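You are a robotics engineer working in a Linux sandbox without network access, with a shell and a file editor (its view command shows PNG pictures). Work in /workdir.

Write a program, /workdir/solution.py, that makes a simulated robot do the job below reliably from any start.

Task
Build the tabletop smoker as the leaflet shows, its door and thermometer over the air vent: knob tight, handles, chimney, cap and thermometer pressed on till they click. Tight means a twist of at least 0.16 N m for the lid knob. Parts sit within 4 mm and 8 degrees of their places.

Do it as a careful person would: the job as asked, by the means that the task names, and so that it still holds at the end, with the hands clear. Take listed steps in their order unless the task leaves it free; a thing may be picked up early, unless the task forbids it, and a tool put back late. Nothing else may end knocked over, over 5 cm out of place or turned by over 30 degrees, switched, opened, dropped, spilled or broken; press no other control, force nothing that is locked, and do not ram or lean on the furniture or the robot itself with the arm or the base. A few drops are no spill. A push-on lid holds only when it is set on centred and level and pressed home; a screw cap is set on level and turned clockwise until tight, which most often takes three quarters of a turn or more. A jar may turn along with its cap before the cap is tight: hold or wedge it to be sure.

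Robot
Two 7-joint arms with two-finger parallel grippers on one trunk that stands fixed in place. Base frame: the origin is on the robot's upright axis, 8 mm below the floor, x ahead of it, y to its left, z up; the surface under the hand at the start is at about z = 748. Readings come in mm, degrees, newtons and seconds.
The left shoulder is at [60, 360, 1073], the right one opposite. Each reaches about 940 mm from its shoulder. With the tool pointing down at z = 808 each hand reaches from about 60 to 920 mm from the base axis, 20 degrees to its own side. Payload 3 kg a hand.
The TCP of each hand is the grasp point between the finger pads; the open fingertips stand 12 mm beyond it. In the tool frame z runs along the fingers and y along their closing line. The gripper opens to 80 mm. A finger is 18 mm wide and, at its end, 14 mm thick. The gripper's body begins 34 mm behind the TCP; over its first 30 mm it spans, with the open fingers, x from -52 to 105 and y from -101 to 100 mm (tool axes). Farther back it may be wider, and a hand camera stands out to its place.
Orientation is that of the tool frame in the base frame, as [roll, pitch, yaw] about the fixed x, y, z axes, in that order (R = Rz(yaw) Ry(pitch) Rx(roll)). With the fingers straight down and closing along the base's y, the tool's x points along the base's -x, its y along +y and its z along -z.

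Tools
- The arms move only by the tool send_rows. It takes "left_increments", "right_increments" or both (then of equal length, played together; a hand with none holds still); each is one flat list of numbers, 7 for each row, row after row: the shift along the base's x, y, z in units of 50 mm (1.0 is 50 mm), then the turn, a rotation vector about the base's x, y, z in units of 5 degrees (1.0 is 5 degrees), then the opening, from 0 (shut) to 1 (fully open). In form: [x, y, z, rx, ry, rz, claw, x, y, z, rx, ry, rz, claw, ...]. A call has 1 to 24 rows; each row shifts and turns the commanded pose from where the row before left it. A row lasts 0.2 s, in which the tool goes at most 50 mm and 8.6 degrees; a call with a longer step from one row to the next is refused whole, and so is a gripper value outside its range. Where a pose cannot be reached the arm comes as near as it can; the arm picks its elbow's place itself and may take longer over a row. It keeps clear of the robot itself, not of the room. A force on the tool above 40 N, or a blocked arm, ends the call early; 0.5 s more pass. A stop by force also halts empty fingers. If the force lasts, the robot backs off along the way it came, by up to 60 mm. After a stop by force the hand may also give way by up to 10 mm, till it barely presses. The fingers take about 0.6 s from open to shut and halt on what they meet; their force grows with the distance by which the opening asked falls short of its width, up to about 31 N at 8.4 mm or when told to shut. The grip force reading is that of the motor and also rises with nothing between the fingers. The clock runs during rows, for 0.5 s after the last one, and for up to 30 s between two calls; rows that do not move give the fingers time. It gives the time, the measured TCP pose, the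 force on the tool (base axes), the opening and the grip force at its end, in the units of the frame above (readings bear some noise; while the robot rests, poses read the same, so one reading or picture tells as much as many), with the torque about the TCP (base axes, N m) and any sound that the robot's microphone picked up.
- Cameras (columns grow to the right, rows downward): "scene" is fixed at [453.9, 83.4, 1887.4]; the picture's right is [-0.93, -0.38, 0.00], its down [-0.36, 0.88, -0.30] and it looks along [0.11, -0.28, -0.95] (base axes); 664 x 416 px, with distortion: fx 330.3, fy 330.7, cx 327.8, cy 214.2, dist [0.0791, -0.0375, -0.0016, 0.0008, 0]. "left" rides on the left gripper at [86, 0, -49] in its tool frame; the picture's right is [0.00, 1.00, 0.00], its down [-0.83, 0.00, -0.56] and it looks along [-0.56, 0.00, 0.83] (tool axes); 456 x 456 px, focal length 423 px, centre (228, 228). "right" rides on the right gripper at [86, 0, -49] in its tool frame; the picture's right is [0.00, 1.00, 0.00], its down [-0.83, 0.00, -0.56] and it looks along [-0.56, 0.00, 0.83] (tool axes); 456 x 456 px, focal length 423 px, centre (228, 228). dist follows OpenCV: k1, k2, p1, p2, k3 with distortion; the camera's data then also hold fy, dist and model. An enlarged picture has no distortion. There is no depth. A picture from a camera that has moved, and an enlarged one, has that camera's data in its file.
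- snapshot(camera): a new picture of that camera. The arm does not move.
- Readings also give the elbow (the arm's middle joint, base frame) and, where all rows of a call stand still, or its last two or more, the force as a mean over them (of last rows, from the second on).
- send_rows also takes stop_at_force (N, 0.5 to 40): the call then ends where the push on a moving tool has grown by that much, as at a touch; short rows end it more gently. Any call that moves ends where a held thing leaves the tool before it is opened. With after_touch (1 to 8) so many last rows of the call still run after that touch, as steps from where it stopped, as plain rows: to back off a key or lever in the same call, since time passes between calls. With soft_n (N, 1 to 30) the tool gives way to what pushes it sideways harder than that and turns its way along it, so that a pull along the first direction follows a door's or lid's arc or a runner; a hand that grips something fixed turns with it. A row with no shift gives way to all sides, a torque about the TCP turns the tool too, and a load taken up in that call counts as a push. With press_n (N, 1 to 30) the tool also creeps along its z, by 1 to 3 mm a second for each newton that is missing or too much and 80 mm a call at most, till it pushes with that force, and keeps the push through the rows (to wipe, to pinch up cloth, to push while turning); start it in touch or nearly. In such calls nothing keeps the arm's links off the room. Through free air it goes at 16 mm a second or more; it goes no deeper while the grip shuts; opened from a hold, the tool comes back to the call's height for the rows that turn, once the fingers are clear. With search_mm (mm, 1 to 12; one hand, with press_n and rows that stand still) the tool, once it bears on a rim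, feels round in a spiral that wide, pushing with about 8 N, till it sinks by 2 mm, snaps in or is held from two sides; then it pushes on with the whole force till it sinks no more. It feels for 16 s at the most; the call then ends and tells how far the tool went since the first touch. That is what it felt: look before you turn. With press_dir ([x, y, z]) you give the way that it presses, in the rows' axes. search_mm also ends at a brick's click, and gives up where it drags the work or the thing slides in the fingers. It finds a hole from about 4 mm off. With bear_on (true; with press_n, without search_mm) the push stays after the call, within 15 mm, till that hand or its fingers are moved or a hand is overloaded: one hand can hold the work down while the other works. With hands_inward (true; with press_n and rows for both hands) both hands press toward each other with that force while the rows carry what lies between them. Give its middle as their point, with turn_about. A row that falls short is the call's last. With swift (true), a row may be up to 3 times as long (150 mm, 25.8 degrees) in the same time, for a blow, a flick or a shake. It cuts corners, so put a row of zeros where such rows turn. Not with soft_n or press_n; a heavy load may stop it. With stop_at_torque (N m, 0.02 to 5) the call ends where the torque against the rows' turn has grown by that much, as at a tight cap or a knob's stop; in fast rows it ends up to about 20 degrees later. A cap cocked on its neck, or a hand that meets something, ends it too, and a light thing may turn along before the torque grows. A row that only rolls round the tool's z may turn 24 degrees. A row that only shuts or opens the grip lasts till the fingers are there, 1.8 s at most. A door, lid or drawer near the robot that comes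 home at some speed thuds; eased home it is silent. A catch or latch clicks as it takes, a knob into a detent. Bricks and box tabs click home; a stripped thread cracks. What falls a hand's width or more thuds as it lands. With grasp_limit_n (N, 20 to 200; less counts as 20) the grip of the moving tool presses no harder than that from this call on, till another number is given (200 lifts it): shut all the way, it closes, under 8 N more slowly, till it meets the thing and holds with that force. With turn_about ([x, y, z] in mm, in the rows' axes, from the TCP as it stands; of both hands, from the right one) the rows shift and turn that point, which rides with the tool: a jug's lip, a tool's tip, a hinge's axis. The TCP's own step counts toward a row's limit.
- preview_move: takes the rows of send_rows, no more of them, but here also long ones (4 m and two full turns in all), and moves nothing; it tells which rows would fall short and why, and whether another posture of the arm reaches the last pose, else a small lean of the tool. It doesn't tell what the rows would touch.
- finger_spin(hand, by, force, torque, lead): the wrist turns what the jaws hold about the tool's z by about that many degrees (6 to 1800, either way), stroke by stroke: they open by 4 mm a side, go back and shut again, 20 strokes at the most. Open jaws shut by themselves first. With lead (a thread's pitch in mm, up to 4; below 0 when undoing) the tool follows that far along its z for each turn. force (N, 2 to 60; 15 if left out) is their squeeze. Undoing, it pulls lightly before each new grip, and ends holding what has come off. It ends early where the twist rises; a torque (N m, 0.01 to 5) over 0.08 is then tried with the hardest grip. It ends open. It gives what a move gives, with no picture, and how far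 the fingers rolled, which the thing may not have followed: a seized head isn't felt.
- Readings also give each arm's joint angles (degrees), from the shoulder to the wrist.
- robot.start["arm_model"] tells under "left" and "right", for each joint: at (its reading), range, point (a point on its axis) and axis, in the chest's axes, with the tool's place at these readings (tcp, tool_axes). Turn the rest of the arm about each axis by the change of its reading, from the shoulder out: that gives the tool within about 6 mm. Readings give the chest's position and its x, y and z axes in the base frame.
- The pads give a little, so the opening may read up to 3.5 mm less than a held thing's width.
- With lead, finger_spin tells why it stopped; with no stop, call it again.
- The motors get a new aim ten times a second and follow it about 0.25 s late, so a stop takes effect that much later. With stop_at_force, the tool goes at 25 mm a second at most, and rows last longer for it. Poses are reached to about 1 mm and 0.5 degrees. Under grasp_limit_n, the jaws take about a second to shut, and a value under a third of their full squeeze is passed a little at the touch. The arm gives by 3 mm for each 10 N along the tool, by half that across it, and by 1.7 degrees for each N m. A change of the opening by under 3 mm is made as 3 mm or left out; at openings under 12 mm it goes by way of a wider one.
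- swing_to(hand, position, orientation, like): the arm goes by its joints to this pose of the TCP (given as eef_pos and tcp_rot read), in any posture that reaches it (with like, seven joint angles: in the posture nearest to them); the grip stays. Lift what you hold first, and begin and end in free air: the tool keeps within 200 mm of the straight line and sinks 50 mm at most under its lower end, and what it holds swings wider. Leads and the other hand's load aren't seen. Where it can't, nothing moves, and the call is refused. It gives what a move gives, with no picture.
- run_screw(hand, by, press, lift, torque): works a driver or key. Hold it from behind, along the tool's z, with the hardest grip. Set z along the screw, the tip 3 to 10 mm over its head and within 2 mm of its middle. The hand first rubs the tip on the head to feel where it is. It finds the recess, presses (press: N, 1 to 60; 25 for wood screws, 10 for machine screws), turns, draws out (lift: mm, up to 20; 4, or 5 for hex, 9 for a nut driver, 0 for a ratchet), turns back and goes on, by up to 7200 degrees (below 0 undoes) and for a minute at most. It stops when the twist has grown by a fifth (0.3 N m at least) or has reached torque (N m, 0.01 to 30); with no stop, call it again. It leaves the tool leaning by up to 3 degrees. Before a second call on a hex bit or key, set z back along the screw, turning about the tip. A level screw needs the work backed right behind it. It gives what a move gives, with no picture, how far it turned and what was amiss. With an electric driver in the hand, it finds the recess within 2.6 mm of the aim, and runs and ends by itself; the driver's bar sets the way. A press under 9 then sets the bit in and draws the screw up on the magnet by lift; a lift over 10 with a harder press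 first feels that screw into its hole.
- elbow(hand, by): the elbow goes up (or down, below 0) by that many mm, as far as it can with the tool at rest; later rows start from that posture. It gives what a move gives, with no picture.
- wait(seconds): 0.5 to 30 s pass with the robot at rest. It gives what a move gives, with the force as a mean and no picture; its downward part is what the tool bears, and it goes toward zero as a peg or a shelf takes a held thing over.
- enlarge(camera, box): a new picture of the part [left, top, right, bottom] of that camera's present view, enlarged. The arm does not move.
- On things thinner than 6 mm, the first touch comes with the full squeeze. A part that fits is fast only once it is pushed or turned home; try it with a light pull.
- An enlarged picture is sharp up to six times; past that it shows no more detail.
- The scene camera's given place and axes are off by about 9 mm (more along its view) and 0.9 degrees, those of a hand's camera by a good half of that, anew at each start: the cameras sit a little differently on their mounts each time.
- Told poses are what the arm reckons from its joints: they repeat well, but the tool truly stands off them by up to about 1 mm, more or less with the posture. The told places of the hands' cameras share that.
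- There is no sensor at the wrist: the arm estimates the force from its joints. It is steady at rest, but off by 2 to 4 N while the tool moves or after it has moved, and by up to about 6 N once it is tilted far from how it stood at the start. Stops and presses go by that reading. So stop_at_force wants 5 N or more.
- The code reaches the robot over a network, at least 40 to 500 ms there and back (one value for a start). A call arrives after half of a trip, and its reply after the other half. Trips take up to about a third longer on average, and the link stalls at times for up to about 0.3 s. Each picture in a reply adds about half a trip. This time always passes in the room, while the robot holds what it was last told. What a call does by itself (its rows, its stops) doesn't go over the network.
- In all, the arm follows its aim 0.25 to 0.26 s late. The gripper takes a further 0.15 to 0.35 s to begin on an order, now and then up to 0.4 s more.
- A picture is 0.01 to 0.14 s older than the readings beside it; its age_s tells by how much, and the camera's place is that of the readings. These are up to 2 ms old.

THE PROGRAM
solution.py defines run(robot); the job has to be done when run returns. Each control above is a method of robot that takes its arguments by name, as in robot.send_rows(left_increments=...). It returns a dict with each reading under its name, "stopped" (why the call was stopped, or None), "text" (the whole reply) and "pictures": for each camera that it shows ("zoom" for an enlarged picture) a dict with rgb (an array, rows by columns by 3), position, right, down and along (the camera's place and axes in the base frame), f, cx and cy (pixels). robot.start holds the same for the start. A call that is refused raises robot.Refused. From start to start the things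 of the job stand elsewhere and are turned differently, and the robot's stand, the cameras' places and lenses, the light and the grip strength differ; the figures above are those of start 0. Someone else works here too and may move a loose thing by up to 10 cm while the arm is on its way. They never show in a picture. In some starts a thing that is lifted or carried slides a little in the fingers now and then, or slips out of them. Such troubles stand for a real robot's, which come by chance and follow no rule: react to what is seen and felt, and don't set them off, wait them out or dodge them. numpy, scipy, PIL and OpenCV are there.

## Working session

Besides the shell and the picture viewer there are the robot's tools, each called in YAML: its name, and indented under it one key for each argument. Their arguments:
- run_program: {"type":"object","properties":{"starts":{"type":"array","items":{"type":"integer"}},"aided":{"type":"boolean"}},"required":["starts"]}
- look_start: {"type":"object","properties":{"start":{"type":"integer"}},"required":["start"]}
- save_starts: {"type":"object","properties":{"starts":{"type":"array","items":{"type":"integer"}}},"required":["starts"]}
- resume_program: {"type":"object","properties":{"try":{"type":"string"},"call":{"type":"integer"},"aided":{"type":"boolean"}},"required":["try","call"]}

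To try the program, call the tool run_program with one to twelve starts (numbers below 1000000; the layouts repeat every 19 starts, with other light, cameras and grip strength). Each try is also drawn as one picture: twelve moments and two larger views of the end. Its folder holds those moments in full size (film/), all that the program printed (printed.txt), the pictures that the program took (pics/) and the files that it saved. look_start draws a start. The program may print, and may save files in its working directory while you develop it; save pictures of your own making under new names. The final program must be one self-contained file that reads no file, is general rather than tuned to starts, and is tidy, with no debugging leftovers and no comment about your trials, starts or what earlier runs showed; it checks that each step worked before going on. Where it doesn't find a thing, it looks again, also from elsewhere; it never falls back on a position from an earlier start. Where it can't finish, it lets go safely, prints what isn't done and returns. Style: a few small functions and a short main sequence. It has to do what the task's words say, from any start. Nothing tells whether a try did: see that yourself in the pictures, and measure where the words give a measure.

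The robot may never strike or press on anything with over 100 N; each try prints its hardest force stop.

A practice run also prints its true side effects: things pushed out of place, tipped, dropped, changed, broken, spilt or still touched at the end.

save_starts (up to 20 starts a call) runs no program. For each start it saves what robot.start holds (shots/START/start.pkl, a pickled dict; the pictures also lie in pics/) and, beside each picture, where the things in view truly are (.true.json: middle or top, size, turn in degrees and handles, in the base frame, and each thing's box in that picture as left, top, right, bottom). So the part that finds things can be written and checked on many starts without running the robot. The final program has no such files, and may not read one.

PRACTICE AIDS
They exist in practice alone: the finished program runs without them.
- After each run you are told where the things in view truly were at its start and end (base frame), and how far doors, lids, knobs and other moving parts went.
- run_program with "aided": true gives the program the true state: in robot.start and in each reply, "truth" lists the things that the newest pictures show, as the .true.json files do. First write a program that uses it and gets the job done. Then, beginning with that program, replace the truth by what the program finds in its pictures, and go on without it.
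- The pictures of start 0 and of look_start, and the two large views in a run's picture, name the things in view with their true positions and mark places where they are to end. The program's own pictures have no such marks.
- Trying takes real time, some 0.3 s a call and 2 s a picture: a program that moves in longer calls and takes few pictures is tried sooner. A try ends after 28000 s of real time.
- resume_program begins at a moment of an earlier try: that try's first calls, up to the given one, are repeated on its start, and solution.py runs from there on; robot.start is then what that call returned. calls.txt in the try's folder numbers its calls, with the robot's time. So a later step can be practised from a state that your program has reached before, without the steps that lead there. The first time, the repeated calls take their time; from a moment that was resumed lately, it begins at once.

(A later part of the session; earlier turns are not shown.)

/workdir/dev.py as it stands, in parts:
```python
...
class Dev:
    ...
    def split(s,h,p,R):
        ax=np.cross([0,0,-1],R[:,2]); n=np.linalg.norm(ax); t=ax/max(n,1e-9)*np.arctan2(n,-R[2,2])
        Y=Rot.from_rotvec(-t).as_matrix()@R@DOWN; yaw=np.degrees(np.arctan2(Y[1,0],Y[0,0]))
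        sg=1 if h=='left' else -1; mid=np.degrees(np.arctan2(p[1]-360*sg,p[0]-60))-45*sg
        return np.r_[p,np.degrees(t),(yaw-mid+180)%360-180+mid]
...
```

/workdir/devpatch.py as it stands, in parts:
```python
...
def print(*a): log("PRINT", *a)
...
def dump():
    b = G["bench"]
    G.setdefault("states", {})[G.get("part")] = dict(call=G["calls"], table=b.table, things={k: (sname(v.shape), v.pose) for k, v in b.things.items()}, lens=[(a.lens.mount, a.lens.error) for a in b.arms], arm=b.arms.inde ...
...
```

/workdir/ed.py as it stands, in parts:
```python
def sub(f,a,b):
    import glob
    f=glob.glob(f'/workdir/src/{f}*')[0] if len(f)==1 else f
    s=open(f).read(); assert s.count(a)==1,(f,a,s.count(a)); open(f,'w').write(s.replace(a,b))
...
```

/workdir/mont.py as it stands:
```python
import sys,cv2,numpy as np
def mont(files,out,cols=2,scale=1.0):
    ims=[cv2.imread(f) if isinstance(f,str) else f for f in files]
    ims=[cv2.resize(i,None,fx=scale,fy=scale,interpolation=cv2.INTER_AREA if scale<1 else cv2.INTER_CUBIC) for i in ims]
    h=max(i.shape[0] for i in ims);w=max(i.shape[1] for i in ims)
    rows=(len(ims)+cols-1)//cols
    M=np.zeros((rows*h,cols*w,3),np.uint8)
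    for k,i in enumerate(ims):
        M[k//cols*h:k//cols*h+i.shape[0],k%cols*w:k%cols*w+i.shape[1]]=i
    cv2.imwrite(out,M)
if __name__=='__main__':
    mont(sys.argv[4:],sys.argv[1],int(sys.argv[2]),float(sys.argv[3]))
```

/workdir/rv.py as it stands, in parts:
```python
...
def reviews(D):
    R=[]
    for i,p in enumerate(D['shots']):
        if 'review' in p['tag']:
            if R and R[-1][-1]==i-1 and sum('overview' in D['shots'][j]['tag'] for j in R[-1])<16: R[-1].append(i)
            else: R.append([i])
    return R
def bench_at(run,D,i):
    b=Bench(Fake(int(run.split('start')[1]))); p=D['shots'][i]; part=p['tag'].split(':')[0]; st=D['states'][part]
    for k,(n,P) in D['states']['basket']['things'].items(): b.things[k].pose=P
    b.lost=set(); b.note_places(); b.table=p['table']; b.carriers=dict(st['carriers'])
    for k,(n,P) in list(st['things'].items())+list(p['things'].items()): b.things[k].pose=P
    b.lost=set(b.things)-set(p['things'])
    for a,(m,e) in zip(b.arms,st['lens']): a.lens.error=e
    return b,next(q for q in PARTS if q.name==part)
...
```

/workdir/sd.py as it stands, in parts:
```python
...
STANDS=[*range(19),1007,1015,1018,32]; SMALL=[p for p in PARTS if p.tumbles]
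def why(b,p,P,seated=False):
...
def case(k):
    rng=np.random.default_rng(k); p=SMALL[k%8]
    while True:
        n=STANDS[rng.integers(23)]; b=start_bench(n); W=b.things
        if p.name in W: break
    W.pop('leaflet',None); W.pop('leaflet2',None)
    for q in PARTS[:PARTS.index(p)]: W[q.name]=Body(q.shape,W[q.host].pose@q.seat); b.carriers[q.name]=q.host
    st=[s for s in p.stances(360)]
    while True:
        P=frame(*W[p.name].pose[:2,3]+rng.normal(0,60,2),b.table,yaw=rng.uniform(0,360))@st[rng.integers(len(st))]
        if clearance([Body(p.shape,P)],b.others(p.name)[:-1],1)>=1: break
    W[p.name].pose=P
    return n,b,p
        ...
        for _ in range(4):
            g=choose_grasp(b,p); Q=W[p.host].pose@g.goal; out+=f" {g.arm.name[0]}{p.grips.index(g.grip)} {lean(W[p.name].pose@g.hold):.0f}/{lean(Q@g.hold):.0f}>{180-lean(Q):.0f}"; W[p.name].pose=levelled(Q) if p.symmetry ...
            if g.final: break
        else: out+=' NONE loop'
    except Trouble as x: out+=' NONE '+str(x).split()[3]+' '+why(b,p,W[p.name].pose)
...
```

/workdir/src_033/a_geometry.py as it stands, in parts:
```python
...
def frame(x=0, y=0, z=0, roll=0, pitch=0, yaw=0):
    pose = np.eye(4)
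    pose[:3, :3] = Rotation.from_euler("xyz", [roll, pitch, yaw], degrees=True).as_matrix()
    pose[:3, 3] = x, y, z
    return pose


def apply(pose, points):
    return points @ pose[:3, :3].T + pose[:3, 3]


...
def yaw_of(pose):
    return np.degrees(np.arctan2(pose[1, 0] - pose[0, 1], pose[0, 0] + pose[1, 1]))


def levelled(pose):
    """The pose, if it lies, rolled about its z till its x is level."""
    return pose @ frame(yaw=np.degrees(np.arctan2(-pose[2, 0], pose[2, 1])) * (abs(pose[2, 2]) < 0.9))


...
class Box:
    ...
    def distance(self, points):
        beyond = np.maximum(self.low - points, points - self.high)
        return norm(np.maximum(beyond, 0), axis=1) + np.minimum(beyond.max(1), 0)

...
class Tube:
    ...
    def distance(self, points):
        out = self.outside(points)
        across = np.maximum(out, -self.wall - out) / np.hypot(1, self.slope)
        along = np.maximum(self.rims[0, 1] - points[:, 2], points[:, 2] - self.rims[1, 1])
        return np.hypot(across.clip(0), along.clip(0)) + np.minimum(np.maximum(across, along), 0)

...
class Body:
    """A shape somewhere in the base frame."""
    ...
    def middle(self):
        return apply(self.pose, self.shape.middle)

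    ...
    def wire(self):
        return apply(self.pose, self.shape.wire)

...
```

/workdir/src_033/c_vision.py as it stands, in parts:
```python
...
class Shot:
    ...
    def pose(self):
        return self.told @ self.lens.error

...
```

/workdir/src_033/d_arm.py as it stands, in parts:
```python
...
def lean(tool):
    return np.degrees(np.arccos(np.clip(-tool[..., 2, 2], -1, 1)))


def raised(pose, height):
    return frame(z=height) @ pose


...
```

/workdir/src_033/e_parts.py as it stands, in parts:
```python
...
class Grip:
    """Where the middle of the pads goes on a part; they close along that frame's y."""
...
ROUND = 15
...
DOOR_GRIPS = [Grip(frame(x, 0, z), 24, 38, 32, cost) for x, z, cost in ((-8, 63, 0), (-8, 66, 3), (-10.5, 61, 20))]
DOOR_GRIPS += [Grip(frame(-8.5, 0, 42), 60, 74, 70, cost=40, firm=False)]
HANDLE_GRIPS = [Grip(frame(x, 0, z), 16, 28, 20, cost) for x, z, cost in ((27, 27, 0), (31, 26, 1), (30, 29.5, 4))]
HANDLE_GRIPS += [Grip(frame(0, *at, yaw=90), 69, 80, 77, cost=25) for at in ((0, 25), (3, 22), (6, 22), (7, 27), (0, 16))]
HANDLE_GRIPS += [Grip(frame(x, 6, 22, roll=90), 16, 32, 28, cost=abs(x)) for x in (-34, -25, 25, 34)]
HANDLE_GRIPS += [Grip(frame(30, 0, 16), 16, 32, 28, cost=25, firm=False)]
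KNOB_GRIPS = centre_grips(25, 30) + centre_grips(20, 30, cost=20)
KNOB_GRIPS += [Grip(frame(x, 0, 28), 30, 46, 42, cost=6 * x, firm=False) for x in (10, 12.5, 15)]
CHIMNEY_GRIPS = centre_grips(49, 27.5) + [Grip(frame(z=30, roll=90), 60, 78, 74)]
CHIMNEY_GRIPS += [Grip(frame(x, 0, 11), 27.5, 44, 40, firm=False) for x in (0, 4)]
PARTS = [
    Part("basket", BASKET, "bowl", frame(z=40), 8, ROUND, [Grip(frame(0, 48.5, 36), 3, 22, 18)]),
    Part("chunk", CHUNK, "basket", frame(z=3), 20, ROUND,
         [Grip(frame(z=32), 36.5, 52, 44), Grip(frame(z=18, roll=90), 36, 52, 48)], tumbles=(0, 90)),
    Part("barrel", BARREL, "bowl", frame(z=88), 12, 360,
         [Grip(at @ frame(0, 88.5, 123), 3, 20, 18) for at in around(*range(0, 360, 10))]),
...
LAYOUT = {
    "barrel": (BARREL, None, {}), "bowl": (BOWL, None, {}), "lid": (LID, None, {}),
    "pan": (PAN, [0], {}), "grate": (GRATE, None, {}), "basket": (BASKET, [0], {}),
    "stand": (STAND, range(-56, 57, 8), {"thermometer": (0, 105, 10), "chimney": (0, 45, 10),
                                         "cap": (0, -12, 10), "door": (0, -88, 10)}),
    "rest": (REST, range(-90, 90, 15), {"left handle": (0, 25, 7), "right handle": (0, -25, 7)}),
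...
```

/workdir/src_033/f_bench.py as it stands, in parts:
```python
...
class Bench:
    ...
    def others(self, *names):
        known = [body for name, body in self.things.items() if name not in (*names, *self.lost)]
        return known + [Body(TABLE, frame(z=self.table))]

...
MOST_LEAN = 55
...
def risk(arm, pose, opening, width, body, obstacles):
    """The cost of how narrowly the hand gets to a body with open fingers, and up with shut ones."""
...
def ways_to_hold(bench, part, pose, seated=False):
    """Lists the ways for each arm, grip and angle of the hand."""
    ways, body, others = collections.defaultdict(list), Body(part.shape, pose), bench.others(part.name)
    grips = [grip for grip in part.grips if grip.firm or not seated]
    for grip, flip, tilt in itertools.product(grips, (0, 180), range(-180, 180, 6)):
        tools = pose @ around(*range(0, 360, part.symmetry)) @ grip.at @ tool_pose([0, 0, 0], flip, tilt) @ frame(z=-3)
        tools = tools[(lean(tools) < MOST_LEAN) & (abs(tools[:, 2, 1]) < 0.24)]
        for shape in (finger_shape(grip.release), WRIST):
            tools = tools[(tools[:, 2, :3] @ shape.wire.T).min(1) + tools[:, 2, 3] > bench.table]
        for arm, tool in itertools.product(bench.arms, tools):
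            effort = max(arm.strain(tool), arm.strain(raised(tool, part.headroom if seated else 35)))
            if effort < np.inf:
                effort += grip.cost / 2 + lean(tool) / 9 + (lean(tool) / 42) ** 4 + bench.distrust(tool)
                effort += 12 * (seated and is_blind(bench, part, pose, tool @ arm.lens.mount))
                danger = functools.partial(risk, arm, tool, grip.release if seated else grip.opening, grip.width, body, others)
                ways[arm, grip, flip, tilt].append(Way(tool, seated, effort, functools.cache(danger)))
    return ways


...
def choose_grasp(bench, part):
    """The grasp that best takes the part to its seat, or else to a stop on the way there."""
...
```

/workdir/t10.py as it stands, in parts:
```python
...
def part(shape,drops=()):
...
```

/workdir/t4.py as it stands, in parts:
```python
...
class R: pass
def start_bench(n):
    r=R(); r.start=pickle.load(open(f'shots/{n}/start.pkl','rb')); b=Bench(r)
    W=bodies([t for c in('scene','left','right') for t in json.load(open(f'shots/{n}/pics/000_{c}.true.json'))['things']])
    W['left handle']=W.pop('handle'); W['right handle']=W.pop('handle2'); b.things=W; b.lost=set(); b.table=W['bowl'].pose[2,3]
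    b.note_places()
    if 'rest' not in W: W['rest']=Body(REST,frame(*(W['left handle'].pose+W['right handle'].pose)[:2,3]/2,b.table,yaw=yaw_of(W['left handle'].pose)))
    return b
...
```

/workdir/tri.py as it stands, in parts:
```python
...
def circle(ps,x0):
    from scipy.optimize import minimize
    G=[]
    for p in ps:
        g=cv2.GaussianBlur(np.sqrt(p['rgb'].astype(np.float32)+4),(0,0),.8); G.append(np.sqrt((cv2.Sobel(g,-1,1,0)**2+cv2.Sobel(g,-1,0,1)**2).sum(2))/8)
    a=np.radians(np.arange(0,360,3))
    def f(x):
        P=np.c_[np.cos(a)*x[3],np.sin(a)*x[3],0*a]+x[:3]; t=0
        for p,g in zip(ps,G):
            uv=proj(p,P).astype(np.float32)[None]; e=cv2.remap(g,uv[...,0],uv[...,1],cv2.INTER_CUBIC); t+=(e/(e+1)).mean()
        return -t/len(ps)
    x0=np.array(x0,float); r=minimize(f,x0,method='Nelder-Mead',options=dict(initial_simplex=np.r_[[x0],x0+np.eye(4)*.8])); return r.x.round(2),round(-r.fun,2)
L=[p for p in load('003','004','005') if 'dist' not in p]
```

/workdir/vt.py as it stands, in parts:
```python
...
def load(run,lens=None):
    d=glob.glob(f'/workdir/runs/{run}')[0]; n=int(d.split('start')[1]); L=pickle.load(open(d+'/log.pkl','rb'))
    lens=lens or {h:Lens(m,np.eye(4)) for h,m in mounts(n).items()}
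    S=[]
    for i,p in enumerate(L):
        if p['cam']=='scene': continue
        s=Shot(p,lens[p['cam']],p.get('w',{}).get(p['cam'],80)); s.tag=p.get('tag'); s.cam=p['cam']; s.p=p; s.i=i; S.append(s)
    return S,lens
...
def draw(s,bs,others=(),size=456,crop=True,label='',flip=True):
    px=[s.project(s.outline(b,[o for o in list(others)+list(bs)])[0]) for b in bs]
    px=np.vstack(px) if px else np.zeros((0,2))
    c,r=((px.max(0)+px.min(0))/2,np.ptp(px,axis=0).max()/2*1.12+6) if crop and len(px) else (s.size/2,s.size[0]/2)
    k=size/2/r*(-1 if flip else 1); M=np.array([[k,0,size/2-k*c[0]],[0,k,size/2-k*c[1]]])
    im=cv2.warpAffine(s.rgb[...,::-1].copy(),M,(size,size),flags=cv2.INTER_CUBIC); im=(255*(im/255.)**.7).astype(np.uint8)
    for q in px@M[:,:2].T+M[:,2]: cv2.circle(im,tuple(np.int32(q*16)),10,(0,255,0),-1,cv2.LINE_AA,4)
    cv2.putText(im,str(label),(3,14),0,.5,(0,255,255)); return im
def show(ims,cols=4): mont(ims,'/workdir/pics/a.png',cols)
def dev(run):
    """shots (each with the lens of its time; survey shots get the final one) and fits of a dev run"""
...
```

```bash
cd /workdir && export OMP_NUM_THREADS=1 OPENBLAS_NUM_THREADS=1; cat > q1.py <<'E'
from rv import *
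run='033_start131'; S,D=dev(run); R=reviews(D); print([(len(r),r[0]) for r in R])
i0=R[1][0]
b,p=bench_at(run,D,i0)
ims=[]
for i in R[1][:4]:
    ims.append(draw(S[i],[b.things['door']],size=500,crop=True,label=str(i)))
show(ims,2)
print(b.things['door'].pose.round(2), b.table)
print((inv(b.things['stand'].pose)@b.things['door'].pose).round(2))
import sd
print(sd.why(b,p,b.things['door'].pose))
W=ways_to_hold(b,p,b.things['door'].pose)
print(collections.Counter((k[0].name,p.grips.index(k[1])) for k in W))
E
python3 q1.py 2>&1 | head -c 3000
```

```text
[(20, 43), (20, 63), (20, 83), (20, 103), (20, 123), (20, 143), (20, 163), (20, 183)]
[[   0.34    0.27    0.9   593.73]
 [   0.08   -0.96    0.26 -197.72]
 [   0.94   -0.01   -0.35  767.87]
 [   0.      0.      0.      1.  ]] 733.9854093177478
[[  0.34   0.1    0.93 -19.11]
 [  0.02  -0.99   0.1  -73.59]
 [  0.94  -0.01  -0.35  34.73]
 [  0.     0.     0.     1.  ]]
F:lid=99 F:cap=41 F:stand=10
Counter({('right', 3): 40, ('right', 0): 29, ('right', 1): 29, ('right', 2): 29, ('left', 3): 20, ('left', 0): 13, ('left', 1): 13, ('left', 2): 13})
```

View /workdir/pics/a.png

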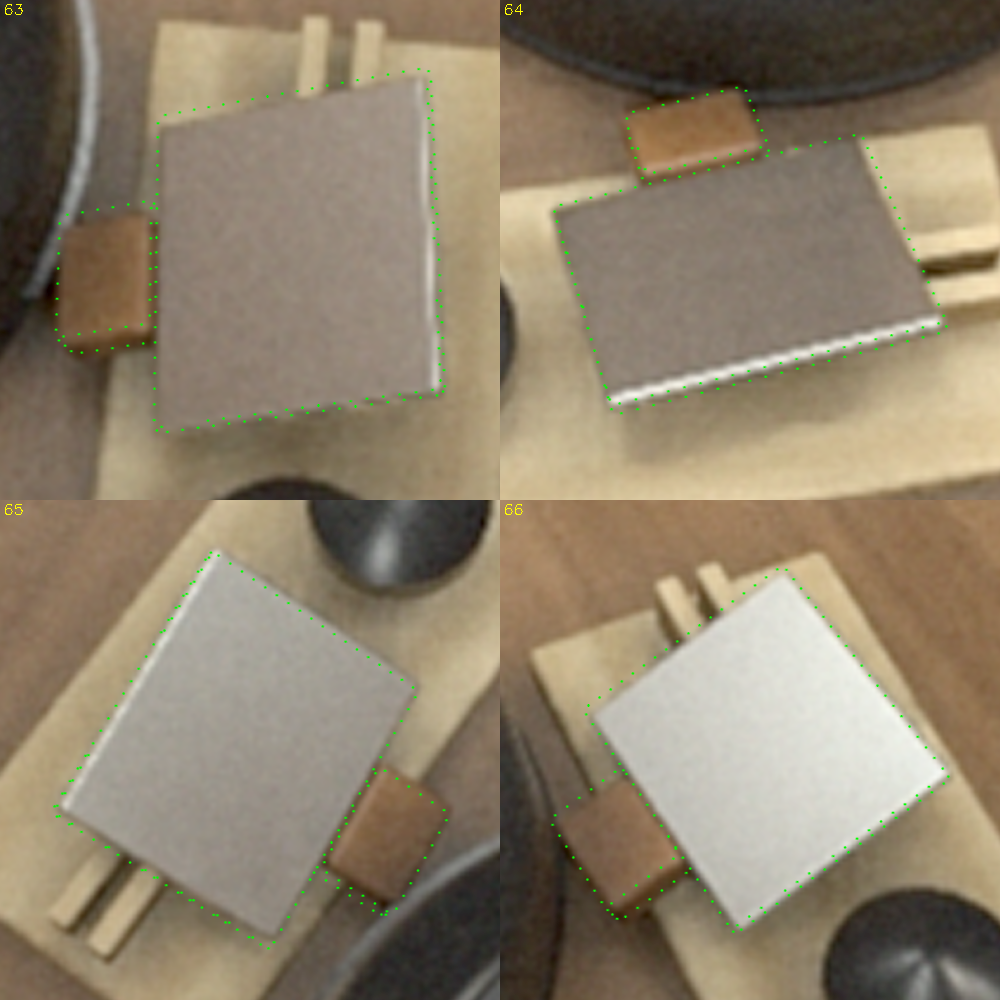

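```bash
cd /workdir && for d in runs/0{18,20,22,24,25,26,29,30,31,32,33}_start*; do [ -f $d/out.txt ] || continue; grep -a "left the tool\|review FOUND\|no hand\|nowhere" $d/out.txt | grep -a -A2 "PRINT.*left the tool" | grep -av "^--" | sed -e 's/the [a-z]* hand was stopped: stopped in row \([0-9]*\).*/SLIP r\1/' -e 's/review FOUND//' -e 's/PRINT//' | cut -c1-70 | tr '\n' ';' | sed "s#^#$(basename $d) #" | cut -c1-330 | grep -a . ; done | head -c 6000; ls -d runs/0{25,26,29,30,31,32,33}_start* | wc -l
```

```text
018_start2 162|63  basket: SLIP r5;618|304 EVENT travel/move/follow stopped in row 5 (right hand): the he;618|304    . travel/move/follow r {} [ 856.3 -395.3  904.9] F [-0.9 -0;622|306  right handle: SLIP r5;
020_start6 1250|687  thermometer: SLIP r4;
024_start2 480|228  door: SLIP r6;2394|1088 EVENT take/move/follow stopped in row 6 (left hand): the hel;2394|1088    . take/move/follow l {} [ 781.5   38.4 1100.2] F [ 1.4  0;2397|1090  chimney: SLIP r6;7483|3388  thermometer: no hand can bring the thermometer to its seat;7623|3442  thermometer: the thermometer is nowhere to be
024_start6 689|375  pan: SLIP r8;869|463 EVENT take/move/follow stopped in row 6 (right hand): the held;869|463    . take/move/follow r {} [ 740.2 -521.5  844.9] F [-0.8  0. ;872|465  pan: SLIP r6;1740|892 EVENT travel/move/follow heard: thud stopped in row 7 (right ;1740|892    . travel/move/follow r {} [ 612.5 -220.8  922.9] F
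024_start7 1602|769  pan: SLIP r6;2113|1047  lid: the lid is nowhere to be seen;2218|1099  lid: the lid is nowhere to be seen;
025_start22 1364|728  chimney: SLIP r5;1477|792    chimney [ 593.4 -116.7  781.2] tilt 0;
026_start26 757|430  grate: SLIP r6;868|494    grate [528.2 274.  746.3] tilt 0;
029_start1015 790|383  pan: SLIP r12;904|446    pan [ 716.9 -277.   770.4] tilt 0;1126|544    pan [481.  335.5 771.3] tilt 1;
029_start1018 173|78  basket: SLIP r5;290|142    basket [ 591.3 -149.3  760. ] tilt 0;696|371 EVENT travel/move/follow stopped in row 6 (right hand): the he;700|373  left handle: SLIP r6;815|436    left handle [ 608.4 -746.1  747. ] tilt 88;815|436  left handle: no hand can bring the left handle to its seat;
029_start2027 567|261  barrel: SLIP r7;692|325    barrel [771.6 642.9 811.9] tilt 0;1229|565 EVENT travel/move/follow heard: thud stopped in row 9 (left h;1233|567  pan: SLIP r9;1366|635    pan [787.3 661.1 777.4] tilt 0;1896|878    knob [756.1  63.3 763.2] tilt 1;
029_start2033 479|231  door: SLIP r5;606|295    door [585.7  -9.7 745.7] tilt 100;836|387    door [510.7 400.8 738.6] tilt 86;
030_start38 795|440  grate: SLIP r6;903|504    grate [705.4 111.1 744.8] tilt 0;
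030_start45 1065|546  lid: SLIP r6;1184|610    lid [ 816.2 -300.7  780.2] tilt 1;1872|942 EVENT take/move/follow stopped in row 6 (right hand): the hel;1876|944  thermometer: SLIP r6;1993|1007    thermometer [ 563.4 -140.9  780.6] tilt 5;
033_start129 1462|715  chimney: SLIP r6;1585|780    chimney [561.7  12.2 771.1] tilt 0;
033_start131 396|219  door: SLIP r5;504|282    door [ 624.2 -189.   756.2] tilt 110;504|282  door: no hand can take the door where it is;
56
```

```bash
cd /workdir; cat mkinj.py | head -c 3000; echo ----; cat mk.py | head -c 3000; echo ----; cat ed.py | head -c 1200; echo ---; cat t4.py | head -c 2200
```

```text
"""mkinj.py "{start: [parts]}" -> x_inj.py"""
import sys,pickle
P={tuple(pickle.load(open(f'shots/{n}/start.pkl','rb'))['left_eef_pos']):v for n,v in eval(sys.argv[1]).items()}
open('x_inj.py','w').write(f"\nINJECT={P!r}\n"+'''
_take, _install = take, install
def take(bench, part, grasp):
    _take(bench, part, grasp); arm = grasp.arm
    todo = next((v for k, v in INJECT.items() if norm(np.subtract(k, arm.robot.start["left_eef_pos"])) < 1), [])
    if part.name in todo:
        todo.remove(part.name); log("PRINT inject"); rng = np.random.default_rng(int(bench.table * 1000) + len(part.name)); a = rng.uniform(0, 6.3)
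        if part.symmetry == ROUND and part.tumbles or "handle" in part.name:
            P = [(arm.strain(t), t) for v in bench.vacated[::-1] for yaw in rng.permutation(range(0, 360, 30)) for t in [tool_pose(v[:3, 3] + [0, 0, 55], yaw, -40)]
                 if clearance(arm.bodies(t, 80), bench.others(part.name), 15) >= 15]
            t = next(t for c, t in P if c < np.inf); descend(bench, t, part.name, load=Body(part.shape, inv(grasp.hold)))
        else: arm.move(raised(arm.pose, 10), frame(4 * np.cos(a), 4 * np.sin(a), 20) @ arm.pose, pace=20)
        arm.jaws(grasp.grip.opening); raise Trouble("practice drop")
def install(bench, part):
    try: _install(bench, part)
    except Trouble as t:
        log("PRINT SKIP", t)
        if not part.tumbles: raise
        bench.lost.add(part.name)
        if part in CLICKING: bench.arms[0].clicks += CLICKING.index(part) + 1 - bench.clicks
''')
----
"""mk.py [final] [last=PART] [from=RUN:PART]  -> solution.py"""
import glob,sys,pickle,numpy as np
A=dict((a.split('=')+[1])[:2] for a in sys.argv[1:])
s=''.join(open(f).read() for f in sorted(glob.glob('/workdir/src/*.py')))
if 'final' not in A:
    st=None
    if 'from' in A:
        r,p=A['from'].split(':'); st=pickle.load(open(f'runs/{r}/dev.pkl','rb'))['states'][p]; print('resume at call',st['call'])
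        st=dict(st,part=p,table=float(st['table']),things={k:(n,P.tolist()) for k,(n,P) in st['things'].items()},lens=[(m.tolist(),e.tolist()) for m,e in st['lens']])
    s+=f"\nSTATE={st!r}\nLAST={A.get('last')!r}\n"+open('devpatch.py').read()+(open(A['extra']).read() if 'extra' in A else '')
compile(s,'solution.py','exec'); open('/workdir/solution.py','w').write(s); print(len(s.split('\n')),'lines')
----
def sub(f,a,b):
    import glob
    f=glob.glob(f'/workdir/src/{f}*')[0] if len(f)==1 else f
    s=open(f).read(); assert s.count(a)==1,(f,a,s.count(a)); open(f,'w').write(s.replace(a,b))
def redef(f,head,new):
    """replace the def/class starting with head (incl. indentation) by new text"""
    import glob,re
    f=glob.glob(f'/workdir/src/{f}*')[0] if len(f)==1 else f
    L=open(f).read().split('\n'); I=[i for i,l in enumerate(L) if l.lstrip().startswith(head)]; assert len(I)==1,(head,I)
    i=I[0]; ind=len(L[i])-len(L[i].lstrip()); j=i+1
    while j<len(L) and (not L[j].strip() or len(L[j])-len(L[j].lstrip())>ind): j+=1
    k=j
    while not L[j-1].strip(): j-=1
    open(f,'w').write('\n'.join(L[:i]+(new.strip('\n').split('\n')+L[j:] if new else L[k:])))
---
"""N=starts SEEDS=n t4.py [parts]: planner on saved starts (SEEDS: things moved by chance)"""
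from vt import *
import json,os
class R: pass
def start_bench(n):
    r=R(); r.start=pickle.load(open(f'shots/{n}/start.pkl','rb')); b=Bench(r)
    W=bodies([t for c in('scene','left','right') for t in json.load(open(f'shots/{n}/pics/000_{c}.true.json'))['things']])
    W['left handle']=W.pop('handle'); W['right handle']=W.pop('handle2'); b.things=W; b.lost=set(); b.table=W['bowl'].pose[2,3]
    b.note_places()
    if 'rest' not in W: W['rest']=Body(REST,frame(*(W['left handle'].pose+W['right handle'].pose)[:2,3]/2,b.table,yaw=yaw_of(W['left handle'].pose)))
    return b
def one(n,seed=None):
    b=start_bench(n); W=b.things; out=f'{n}: '; t=time.time(); rng=np.random.default_rng(seed)
    for p in PARTS:
        seat=W[p.host].pose@p.seat
        if p.name in W and (len(sys.argv)<2 or p.name.split()[-1] in sys.argv):
            if seed is not None and p.name in LAYOUT:
                for _ in range(50):
                    q=Body(p.shape,about(frame(yaw=rng.uniform(0,360)),frame(rng.uniform(50,100)))@W[p.name].pose)
                    if clearance([q],b.others(p.name)[:-1],15)>=15: W[p.name]=q; break
            try:
                for _ in range(3):
                    g=choose_grasp(b,p); origin=W[p.name].pose; goal=W[p.host].pose@g.goal
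                    a,c=origin@g.hold,goal@g.hold; o=b.others(p.name)
                    k=risk(g.arm,a,g.grip.opening,g.grip.width,W[p.name],o),risk(g.arm,c,g.grip.release,g.grip.width,Body(p.shape,goal),o)
                    out+=f"{p.name[:4]}:{g.arm.name[0]}{-np.degrees(np.arcsin(a[2,0])):.0f}"+(f"({k[0]:.0f},{k[1]:.0f})" if max(k)>4 else '')+('*' if g.grip.cost else '')+' '
                    if g.final: break
                    W[p.name].pose=goal; out+=f'>({goal[0,3]:.0f},{goal[1,3]:.0f},{180-lean(goal):.0f}) '
            except Trouble: out+=f'{p.name}:NONE({W[p.name].pose[0,3]:.0f},{W[p.name].pose[1,3]:.0f}) '
        W[p.name]=Body(p.shape,seat); b.carriers[p.name]=p.host
    return out+f'{time.time()-t:.0f}s'
if __name__=='__main__':
    for n in eval(os.environ.get("N","range(19)")):
        for s in (range(int(o
```

```bash
cd /workdir && export OMP_NUM_THREADS=1 OPENBLAS_NUM_THREADS=1; cat > hf.py <<'E'
"""made-up drops that settle on what is beneath them (height field), near the part's origin -> hf.pkl"""
from sd import *
from scipy.optimize import minimize
from scipy.ndimage import map_coordinates
def field(b,name,c):
    g=np.arange(-130,131,2.); X,Y=np.meshgrid(g+c[0],g+c[1],indexing='ij'); H=np.full(X.shape,b.table)
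    for n,o in b.things.items():
        if n==name or norm(o.middle[:2]-c)>130+o.shape.radius or o.wire[:,2].min()>b.table+60: continue
        lo,hi=o.wire.min(0),o.wire.max(0); m=(X>=lo[0])&(X<=hi[0])&(Y>=lo[1])&(Y<=hi[1])
        for z in np.arange(lo[2],hi[2]+1,1.5):
            P=apply(inv(o.pose),np.c_[X[m],Y[m],np.full(m.sum(),z)])
            if len(P): H[m]=np.where(np.min([s.distance(apply(s.back,P)) for s in o.shape.solids],0)<0.8,np.maximum(H[m],z),H[m])
    return lambda P: map_coordinates(H,((P[:,:2]-c+130)/2).T,order=1,mode='nearest')
def skin(shape):
    g=[np.linspace(l,h,max(2,int((h-l)/2))) for l,h in zip(shape.bounds.low,shape.bounds.high)]
    P=np.array(list(itertools.product(*g))); return np.vstack([shape.wire,P[np.min([s.distance(apply(s.back,P)) for s in shape.solids],0)<0.3]])
def make(name,k,spread):
    rng=np.random.default_rng(k); p=next(q for q in PARTS if q.name==name)
    while True:
        n=STANDS[rng.integers(23)]; b=start_bench(n); W=b.things
        if p.name in W: break
    W.pop('leaflet',None); W.pop('leaflet2',None)
    for q in PARTS[:PARTS.index(p)]: W[q.name]=Body(q.shape,W[q.host].pose@q.seat); b.carriers[q.name]=q.host
    O=W[name].pose; h=field(b,name,O[:2,3]); S=skin(p.shape)-p.shape.middle
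    while True:
        side=rng.choice([0,180]); fall=frame(pitch=90) if name=='door' else frame(yaw=90)@frame(pitch=90)@frame(yaw=-90)
        off=frame(rng.uniform(5,55),rng.normal(0,spread)) if name=='door' else frame(rng.normal(0,spread),rng.uniform(5,45))
        A=frame(*O[:2,3],yaw=yaw_of(O)+side)@off@frame(yaw=rng.normal(0,15))
        def pose(v):
            P=A@frame(roll=v[0],pitch=v[1])@fall; Q=apply(P,S); return raised(P,(h(Q)-Q[:,2]).max())
        r=minimize(lambda v: pose(v)[2,3],[0,0],method='Nelder-Mead',options=dict(initial_simplex=[[-6,-6],[8,0],[0,8]]))
        if r.fun<b.table+32 and abs(r.x).max()<50: return n,name,pose(r.x)@frame(*-p.shape.middle)
def bench_for(n,name,P):
    b=start_bench(n); W=b.things; p=next(q for q in PARTS if q.name==name); W.pop('leaflet',None); W.pop('leaflet2',None)
    for q in PARTS[:PARTS.index(p)]: W[q.name]=Body(q.shape,W[q.host].pose@q.seat); b.carriers[q.name]=q.host
    W[name].pose=P; return b,p
def plan(b,p):
    W=b.things; out=''
    try:
        for _ in range(4):
            g=choose_grasp(b,p); Q=W[p.host].pose@g.goal; out+=f" {g.arm.name[0]}{p.grips.index(g.grip)} {lean(W[p.name].pose@g.hold):.0f}/{lean(Q@g.hold):.0f}"; W[p.name].pose=levelled(Q) if p.symmetry==ROUND else Q
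            if g.final: return out
        return out+' NONE loop'
    except Trouble as x: return out+' NONE '+str(x).split()[3]+' '+why(b,p,W[p.name].pose)
if __name__=='__main__':
    C=[make(nm,k,10) for nm in ('door','left handle','right handle') for k in range(40 if nm=='door' else 20)]
    pickle.dump(C,open('hf.pkl','wb')); print(len(C))
E
time python3 hf.py 2>&1 | tail -5 | head -c 1500
cat > q2.py <<'E'
from hf import *
C=pickle.load(open('hf.pkl','rb'))
for k in eval(sys.argv[1]):
    n,name,P=C[k]; b,p=bench_for(n,name,P); t=time.time(); host=b.things['stand' if name=='door' else 'rest']
    m=apply(inv(host.pose),b.things[name].middle); r=plan(b,p)
    if 'NONE' in r or 'all' in sys.argv: print(k,f's{n}',m.round(),f't{180-lean(P):.0f}',r[:90],f'{time.time()-t:.0f}s',flush=True)
E
time python3 q2.py "range(40)" 2>&1 | head -c 3500
```

```text
80
Traceback (most recent call last):
  File "/workdir/q2.py", line 4, in <module>
    n,name,P=C[k]; b,p=bench_for(n,name,P); t=time.time(); host=b.things['stand' if name=='door' else 'rest']
                                                                ~~~~~~~~^^^^^^^^^^^^^^^^^^^^^^^^^^^^^^^^^^^^^
KeyError: 'stand'
real	0m7.406s
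user	0m6.991s
sys	0m0.102s

real	0m53.434s
user	0m53.328s
sys	0m0.093s
```

```bash
cd /workdir && export OMP_NUM_THREADS=1 OPENBLAS_NUM_THREADS=1; grep -n "def bodies" -A16 vt.py | head -c 2000; python3 - <<'E'
from hf import *
for n in STANDS:
    b=start_bench(n); print(n,[k for k in list(LAYOUT)+['door','cap','chimney','thermometer'] if k not in b.things],end='; ')
C=pickle.load(open('hf.pkl','rb'))
print([round(180-lean(c[2])) for c in C])
E
```

```text
23:def bodies(tr):
24-    W={}
25-    for x in tr:
26-        n=x['name'].split()[-1]
27-        if x['name'] in FULL:
28-            sh,dx=NAMES[n]; b=Body(sh,frame(*x['centre'][:2],x['foot_top_z'][0],yaw=x['yaw']+90)@frame(-dx))
29-            if n in W and n in('handle','leaflet') and norm(W[n].middle-b.middle)>5: n+='2'
30-            W[n]=b
31-    return W
32-def truth(run): return bodies(pickle.load(open(glob.glob(f'/workdir/runs/{run}')[0]+'/truth.pkl','rb')))
33-RUNS=[f'015_start{n}' for n in(1,2,3,4)]+[f'016_start{n}' for n in(8,9,11,13,14,15,17,19)]
34-def draw(s,bs,others=(),size=456,crop=True,label='',flip=True):
35-    px=[s.project(s.outline(b,[o for o in list(others)+list(bs)])[0]) for b in bs]
36-    px=np.vstack(px) if px else np.zeros((0,2))
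37-    c,r=((px.max(0)+px.min(0))/2,np.ptp(px,axis=0).max()/2*1.12+6) if crop and len(px) else (s.size/2,s.size[0]/2)
38-    k=size/2/r*(-1 if flip else 1); M=np.array([[k,0,size/2-k*c[0]],[0,k,size/2-k*c[1]]])
39-    im=cv2.warpAffine(s.rgb[...,::-1].copy(),M,(size,size),flags=cv2.INTER_CUBIC); im=(255*(im/255.)**.7).astype(np.uint8)
0 ['knob']; 1 []; 2 []; 3 []; 4 ['knob']; 5 []; 6 []; 7 []; 8 []; 9 ['stand']; 10 []; 11 []; 12 []; 13 []; 14 []; 15 []; 16 []; 17 []; 18 []; 1007 []; 1015 []; 1018 []; 32 []; [110, 98, 105, 109, 109, 99, 114, 99, 98, 87, 109, 112, 98, 99, 106, 100, 110, 108, 108, 99, 113, 107, 76, 103, 113, 85, 107, 108, 98, 112, 112, 109, 110, 111, 100, 111, 113, 108, 108, 110, 77, 83, 81, 82, 90, 77, 109, 71, 121, 64, 96, 97, 100, 96, 95, 97, 82, 93, 108, 120, 97, 83, 96, 61, 90, 97, 122, 95, 110, 97, 90, 54, 99, 90, 81, 119, 90, 90, 97, 115]
```

```bash
cd /workdir && export OMP_NUM_THREADS=1 OPENBLAS_NUM_THREADS=1; sed -i 's/    n,name,P=C\[k\]; b,p/    if C[k][0]==9: continue\n    n,name,P=C[k]; b,p/' q2.py; time timeout 560 python3 q2.py "range(40)" 2>&1 | head -c 3500
```

```text
14 s3 [-25. -72.  18.] t106  NONE take  0s
23 s0 [-38. -87.  14.] t103  NONE take  0s
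real	4m2.447s
user	4m2.086s
sys	0m0.124s
```

```bash
cd /workdir && export OMP_NUM_THREADS=1 OPENBLAS_NUM_THREADS=1; time timeout 570 python3 q2.py "range(40,80)" 2>&1 | head -c 3500
```

```text
40 s1007 [ 1. 18. 27.] t77  NONE take F:andle=23 1s
43 s18 [-2. 49. 12.] t82  NONE take F:rest=21 F:knob=4 F:andle=2 1s
46 s10 [-18.   6.  19.] t109  NONE take  1s
50 s17 [-3. 60.  9.] t96  NONE take F:table=2 F:rest=2 1s
51 s3 [13. 54.  9.] t97  NONE take F:rest=4 1s
53 s1015 [ 4. 55.  9.] t96  NONE take  1s
54 s3 [12. 61.  9.] t95  NONE take H:lid=15 F:rest=7 1s
57 s17 [ 1. 54. 10.] t93  NONE take F:rest=17 F:andle=1 1s
58 s1015 [-12.  41.  21.] t108  NONE take  1s
60 s1007 [  1. -31.  28.] t97  NONE take H:knob=9 F:rest=2 F:andle=1 1s
63 s18 [-25.  12.  22.] t61  NONE take  1s
66 s10 [-18. -44.  16.] t122  NONE take  1s
70 s17 [  7. -63.   7.] t90  NONE take F:rest=16 F:andle=2 1s
71 s3 [14.  4. 19.] t54  NONE take  1s
73 s1015 [ 31. -62.   7.] t90  NONE take F:rest=10 F:andle=2 1s
74 s3 [ 10. -58.  12.] t81  NONE take F:rest=12 1s
77 s17 [ -4. -52.  12.] t90  NONE take F:rest=22 F:knob=5 F:andle=2 1s
78 s1015 [-11.  -9.  23.] t97  NONE take F:rest=11 F:andle=1 1s
real	5m58.427s
user	5m57.747s
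sys	0m0.253s
```

```bash
cd /workdir && export OMP_NUM_THREADS=1 OPENBLAS_NUM_THREADS=1; head -c 900 vt.py; python3 - <<'E'
from ed import *
sub('e','''DOOR_GRIPS += [Grip(frame(-8.5, 0, 42), 60, 74, 70, cost=40, firm=False)]
''','''DOOR_GRIPS += [Grip(frame(x, 0, z), 60, 68, 68, cost=90 - z, firm=False) for x in (-6, -8.5) for z in (42, 22, 3)]
''')
sub('e','''HANDLE_GRIPS += [Grip(frame(30, 0, 16), 16, 32, 28, cost=25, firm=False)]
''','''HANDLE_GRIPS += [Grip(frame(30, 0, 16), 16, 32, 28, cost=25, firm=False)]
HANDLE_GRIPS += [Grip(frame(x, y, 22, roll=90), 16, 23, 23, cost=abs(x) + 3 * y, firm=False)
                 for x in (-37, -24, 24, 37) for y in (9, 12, 14)]
''')
sub('f','''        tools = tools[(lean(tools) < MOST_LEAN) & (abs(tools[:, 2, 1]) < 0.24)]
''','''        tools = tools[(lean(tools) < MOST_LEAN) & (abs(tools[:, 2, 1]) < (0.24 if part.symmetry == ROUND else 0.65))]
''')
E
python3 mk.py; time timeout 570 python3 q2.py "[14,23,40,43,46,50,51,53,54,57,58,60,63,66,70,71,73,74,77,78]" all 2>&1 | head -c 3500
```

```text
import glob,pickle,sys,time
exec(''.join(open(f).read() for f in sorted(glob.glob('/workdir/src/*.py'))))
from mont import mont
np.set_printoptions(precision=2,suppress=True,linewidth=170)
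def T(p,R): M=np.eye(4); M[:3,:3]=R; M[:3,3]=p; return M
def told(p): return T(p['position'],Rotation.from_matrix(np.transpose([p['right'],p['down'],p['along']])).as_matrix())
def mounts(n):
    st=pickle.load(open(f'/workdir/shots/{n%19}/start.pkl','rb'))
    return {h:inv(frame(*st[h+'_eef_pos'],*st[h+'_tcp_rot']))@told(st['pictures'][h]) for h in ('left','right')}
def load(run,lens=None):
    d=glob.glob(f'/workdir/runs/{run}')[0]; n=int(d.split('start')[1]); L=pickle.load(open(d+'/log.pkl','rb'))
    lens=lens or {h:Lens(m,np.eye(4)) for h,m in mounts(n).items()}
    S=[]
    for i,p in enumerate(L):
        if p['cam']=='scene': continue
        s=Shot(p,lens[p['cam']],p.get('w',{}).get(p['cam'],81671 lines
14 s3 [-25. -72.  18.] t106  r0 16/18 l0 36/54 13s
23 s0 [-38. -87.  14.] t103  l7 22/0 r2 42/48 7s
40 s1007 [ 1. 18. 27.] t77  r16 26/18 l6 36/54 32s
43 s18 [-2. 49. 12.] t82  r22 20/18 l6 42/48 42s
46 s10 [-18.   6.  19.] t109  r8 20/6 l6 36/54 31s
50 s17 [-3. 60.  9.] t96  r19 25/24 l6 42/48 26s
51 s3 [13. 54.  9.] t97  NONE take H:lid=34 F:rest=9 H:pan=7 2s
53 s1015 [ 4. 55.  9.] t96  NONE take H:lid=10 F:rest=3 1s
54 s3 [12. 61.  9.] t95  NONE take H:lid=43 F:rest=15 H:pan=10 2s
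57 s17 [ 1. 54. 10.] t93  r20 27/24 l6 42/48 28s
58 s1015 [-12.  41.  21.] t108  NONE take  1s
60 s1007 [  1. -31.  28.] t97  r14 25/24 l9 0/0 r6 42/48 99s
63 s18 [-25.  12.  22.] t61  r9 42/0 r6 42/48 34s
66 s10 [-18. -44.  16.] t122  r18 32/0 r6 36/54 28s
70 s17 [  7. -63.   7.] t90  r16 24/24 l6 48/42 26s
71 s3 [14.  4. 19.] t54  NONE take  1s
73 s1015 [ 31. -62.   7.] t90  r17 30/30 l6 48/42 21s
74 s3 [ 10. -58.  12.] t81  NONE take F:rest=51 1s
77 s17 [ -4. -52.  12.] t90  r13 16/24 l6 48/42 27s
78 s1015 [-11.  -9.  23.] t97  r22 30/18 l6 48/42 23s
real	7m25.766s
user	7m25.155s
sys	0m0.486s
```

```bash
cd /workdir && export OMP_NUM_THREADS=1 OPENBLAS_NUM_THREADS=1; python3 - <<'E'
from ed import *
sub('e','''16, 23, 23, cost=abs(x) + 3 * y''','''16, 25, 25, cost=abs(x) + 3 * y''')
E
cat > q1.py <<'E'
from rv import *
run='033_start131'; S,D=dev(run); R=reviews(D)
for k in range(1,8):
    b,p=bench_at(run,D,R[k][0]); t=time.time()
    try:
        g=choose_grasp(b,p); print(k,g.arm.name,p.grips.index(g.grip),lean(b.things['door'].pose@g.hold).round(),g.final,round(risk(g.arm,b.things['door'].pose@g.hold,g.grip.opening,g.grip.width,b.things['door'],b.others('door')),1),round(time.time()-t))
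    except Trouble as x: print(k,x)
E
python3 q1.py 2>&1 | head -c 2000; cat devpatch.py | head -c 6000
```

```text
1 right 8 8.0 False 7.1 21
2 right 8 12.0 False 1.6 18
3 right 8 12.0 False 1.5 19
4 right 8 13.0 False 2.0 18
5 right 8 11.0 False 1.5 20
6 right 8 19.0 False 2.9 18
7 right 8 11.0 False 3.3 20


# ======== development logging
import resource, sys, time, pickle, traceback, builtins
np.set_printoptions(precision=1, suppress=True, linewidth=200)
G = dict(bench=None, clock=0, shots=[], fits=[], calls=0, t0=time.time(), truth=None)
def log(*a): open("out.txt", "a").write(f"{G['clock']:.0f}|{G['calls']} " + " ".join(map(str, a)) + "\n")
def print(*a): log("PRINT", *a)
def six(P): return np.r_[P[:3, 3], turn_of(P)].round(1)
def who(): return [f.name for f in traceback.extract_stack()[:-2] if f.name not in ("wrapped", "<genexpr>", "<lambda>")]
def sname(shape): return next((k for k, v in globals().items() if v is shape and k.isupper()), "?")
class Spy:
    def __init__(s, r): s.r = r; s.start = r.start; s.Refused = r.Refused
    def __getattr__(s, n):
        def call(**k):
            assert G["clock"] < 3300, "practice time cap"
            r = getattr(s.r, n)(**k); G["calls"] += 1; G["clock"] = r.get("clock", G["clock"])
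            if n in ("snapshot", "enlarge"): G["truth"] = r.get("truth")
            h = "left" if "left_increments" in k or k.get("hand") == "left" else "right"
            extra = [x[:260] for x in r["text"].split("\n") if x and not x.startswith(("left_", "right_", "chest", "clock")) and "joints allow" not in x] if n != "snapshot" else []
            extra = [x[:17] if "changed by as much" in x else x for x in extra]
            extra = [x.replace("; the commanded pose is now the measured one", "") for x in extra if "stops so far" not in x]
            if any("heard" in x or len(x) > 17 and "stopped" in x for x in extra): log("EVENT", "/".join(who()[-4:-1]), *extra)
            opts = {a: b for a, b in k.items() if "increments" not in a and a != "press_dir"}
            if n == "send_rows" and (opts or extra or not any(k[h + "_increments"][:6])) or n == "swing_to":
                log("   .", "/".join(who()[-4:-1]), h[0], opts if n == "send_rows" else n, np.array(r[h + "_eef_pos"]), "F", np.array(r[h + "_ft_force"]), "Tz", r[h + "_ft_torque"][2], "w", r[h + "_width"], *extra)
            return r
        return call
_shot = Shot.__init__
def shot_init(s, picture, lens, opening):
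    _shot(s, picture, lens, opening); b = G["bench"]; s.i = len(G["shots"]); G["recent"] = G.get("recent", [])[-2:] + [s]
    G["shots"].append(dict(picture, cam=next(a.name for a in b.arms if a.lens is lens), opening=opening, mount=lens.mount, error=lens.error, truth=G["truth"], call=G["calls"], table=b.table,
                           tag=G.get("part", "") + ":" + "/".join(who()[-4:-1]), things={k: (sname(v.shape), v.pose) for k, v in b.things.items() if k not in b.lost}, tool=b.arm.pose, q=b.arm.joints))
Shot.__init__ = shot_init
def note_fit(body, shots, others, tag, before, slack=None, about=None):
    G["fits"].append(dict(shape=sname(body.shape), before=before, pose=body.pose, shots=[s.i for s in shots], others=[(sname(v.shape), v.pose) for v in others], who=tag, part=G.get("part"), slack=slack, about=about))
    for s in shots: G["shots"][s.i].update(told=s.told, holder=(s.blockers[1].pose, G["bench"].arm.width) if len(s.blockers) > 1 else None)
    log(f"  fit#{len(G['fits']) - 1}", tag, sname(body.shape), [s.i for s in shots], "by", np.r_[(body.pose - before)[:3, 3], turn_of(body.pose @ inv(before))], "at", np.r_[body.pose[:3, 3], yaw_of(body.pose)], "score", [round(float(score(body, [s], others)), 2) for s in shots])
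_locate = Bench.locate
def locate(b, name, shots, slack=STANDING):
    before = b.things[name].pose
    try: _locate(b, name, shots, slack)
    finally: note_fit(b.things[name], shots, b.others(name), "locate", before, slack)
Bench.locate = locate
_line_up = line_up
def line_up(b, p, g, v):
    host, hold = b.things[p.host].pose, g.hold; _line_up(b, p, g, v); own, across, anchor = G["recent"]
    note_fit(b.things[p.host], [v or own, own, anchor], b.others(p.host), "host", host, STANDING)
    note_fit(b.things[p.name], [own, across], b.others(p.name), "held", g.arm.pose @ inv(hold), HELD, g.arm.pose @ frame(z=3))
    log("  ANCHOR", (across.told - anchor.told)[:3, 3], "angle", round(wrap(heading(b.partner(g.arm).pose) - heading(g.arm.pose))))
def traced(name, after=None, owner=None):
    f = getattr(owner, name) if owner else globals()[name]
    def wrapped(*a, **k):
        if name == "install": G["part"] = a[1].name; log("==", a[1].name, f"real {time.time() - G['t0']:.0f} cpu {time.process_time():.0f}"); dump()
        r = f(*a, **k)
        if after: log(" ", name, after(r, *a))
        return r
    setattr(owner, name, wrapped) if owner else globals().__setitem__(name, wrapped)
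def dump():
    b = G["bench"]
    G.setdefault("states", {})[G.get("part")] = dict(call=G["calls"], table=b.table, things={k: (sname(v.shape), v.pose) for k, v in b.things.items()}, lens=[(a.lens.mount, a.lens.error) for a in b.arms], arm=b.arms.index(b.arm), lost=set(b.lost), carriers=dict(b.carriers), clicks=b.clicks, places=[p.tolist() for p in b.places])
traced("install")
traced("choose_grasp", lambda g, b, p: f"{g.arm.name} grip {p.grips.index(g.grip) if g.grip in p.grips else -1} tilt {-np.degrees(np.arcsin(g.hold[2, 0])):.0f} lean {lean(b.things[p.name].pose @ g.hold):.0f}/{lean(b.things[p.host].pose @ g.goal @ g.hold):.0f} final {g.final} seated {g.seated} j3 {g.arm.joints[2]}")
traced("feel", lambda r, a, g, *k: f"{who()[-1]} off {(a.pose - g)[:3, 3]}")
traced("line_up", lambda r, b, p, g, v: f"HOLD {p.name} {six(G['hold'] @ inv(g.hold))}")
traced("take", lambda r, b, p, g: G.__setitem__("hold", g.hold) or f"w {g.arm.width}")
traced("turn_knob", lambda r, *a: (round(r[0]), r[1]))
traced("review", lambda r, b, n: f"FOUND {n} {b.things[n].middle} tilt {180 - lean(b.things[n].pose):.0f}", Bench)
traced("insert", lambda r, b, p, g, v: f"IN {p.name} {six(inv(b.seat(p)) @ g.arm.pose @ inv(g.goal @ g.hold) @ p.seat)}")
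traced("is_seated", lambda r, b, p: f"{r} {six(inv(b.seat(p)) @ b.things[p.name].pose)}", Bench)
traced("survey", lambda r, b: f"table {b.table:.1f} lens {[six(a.lens.
```

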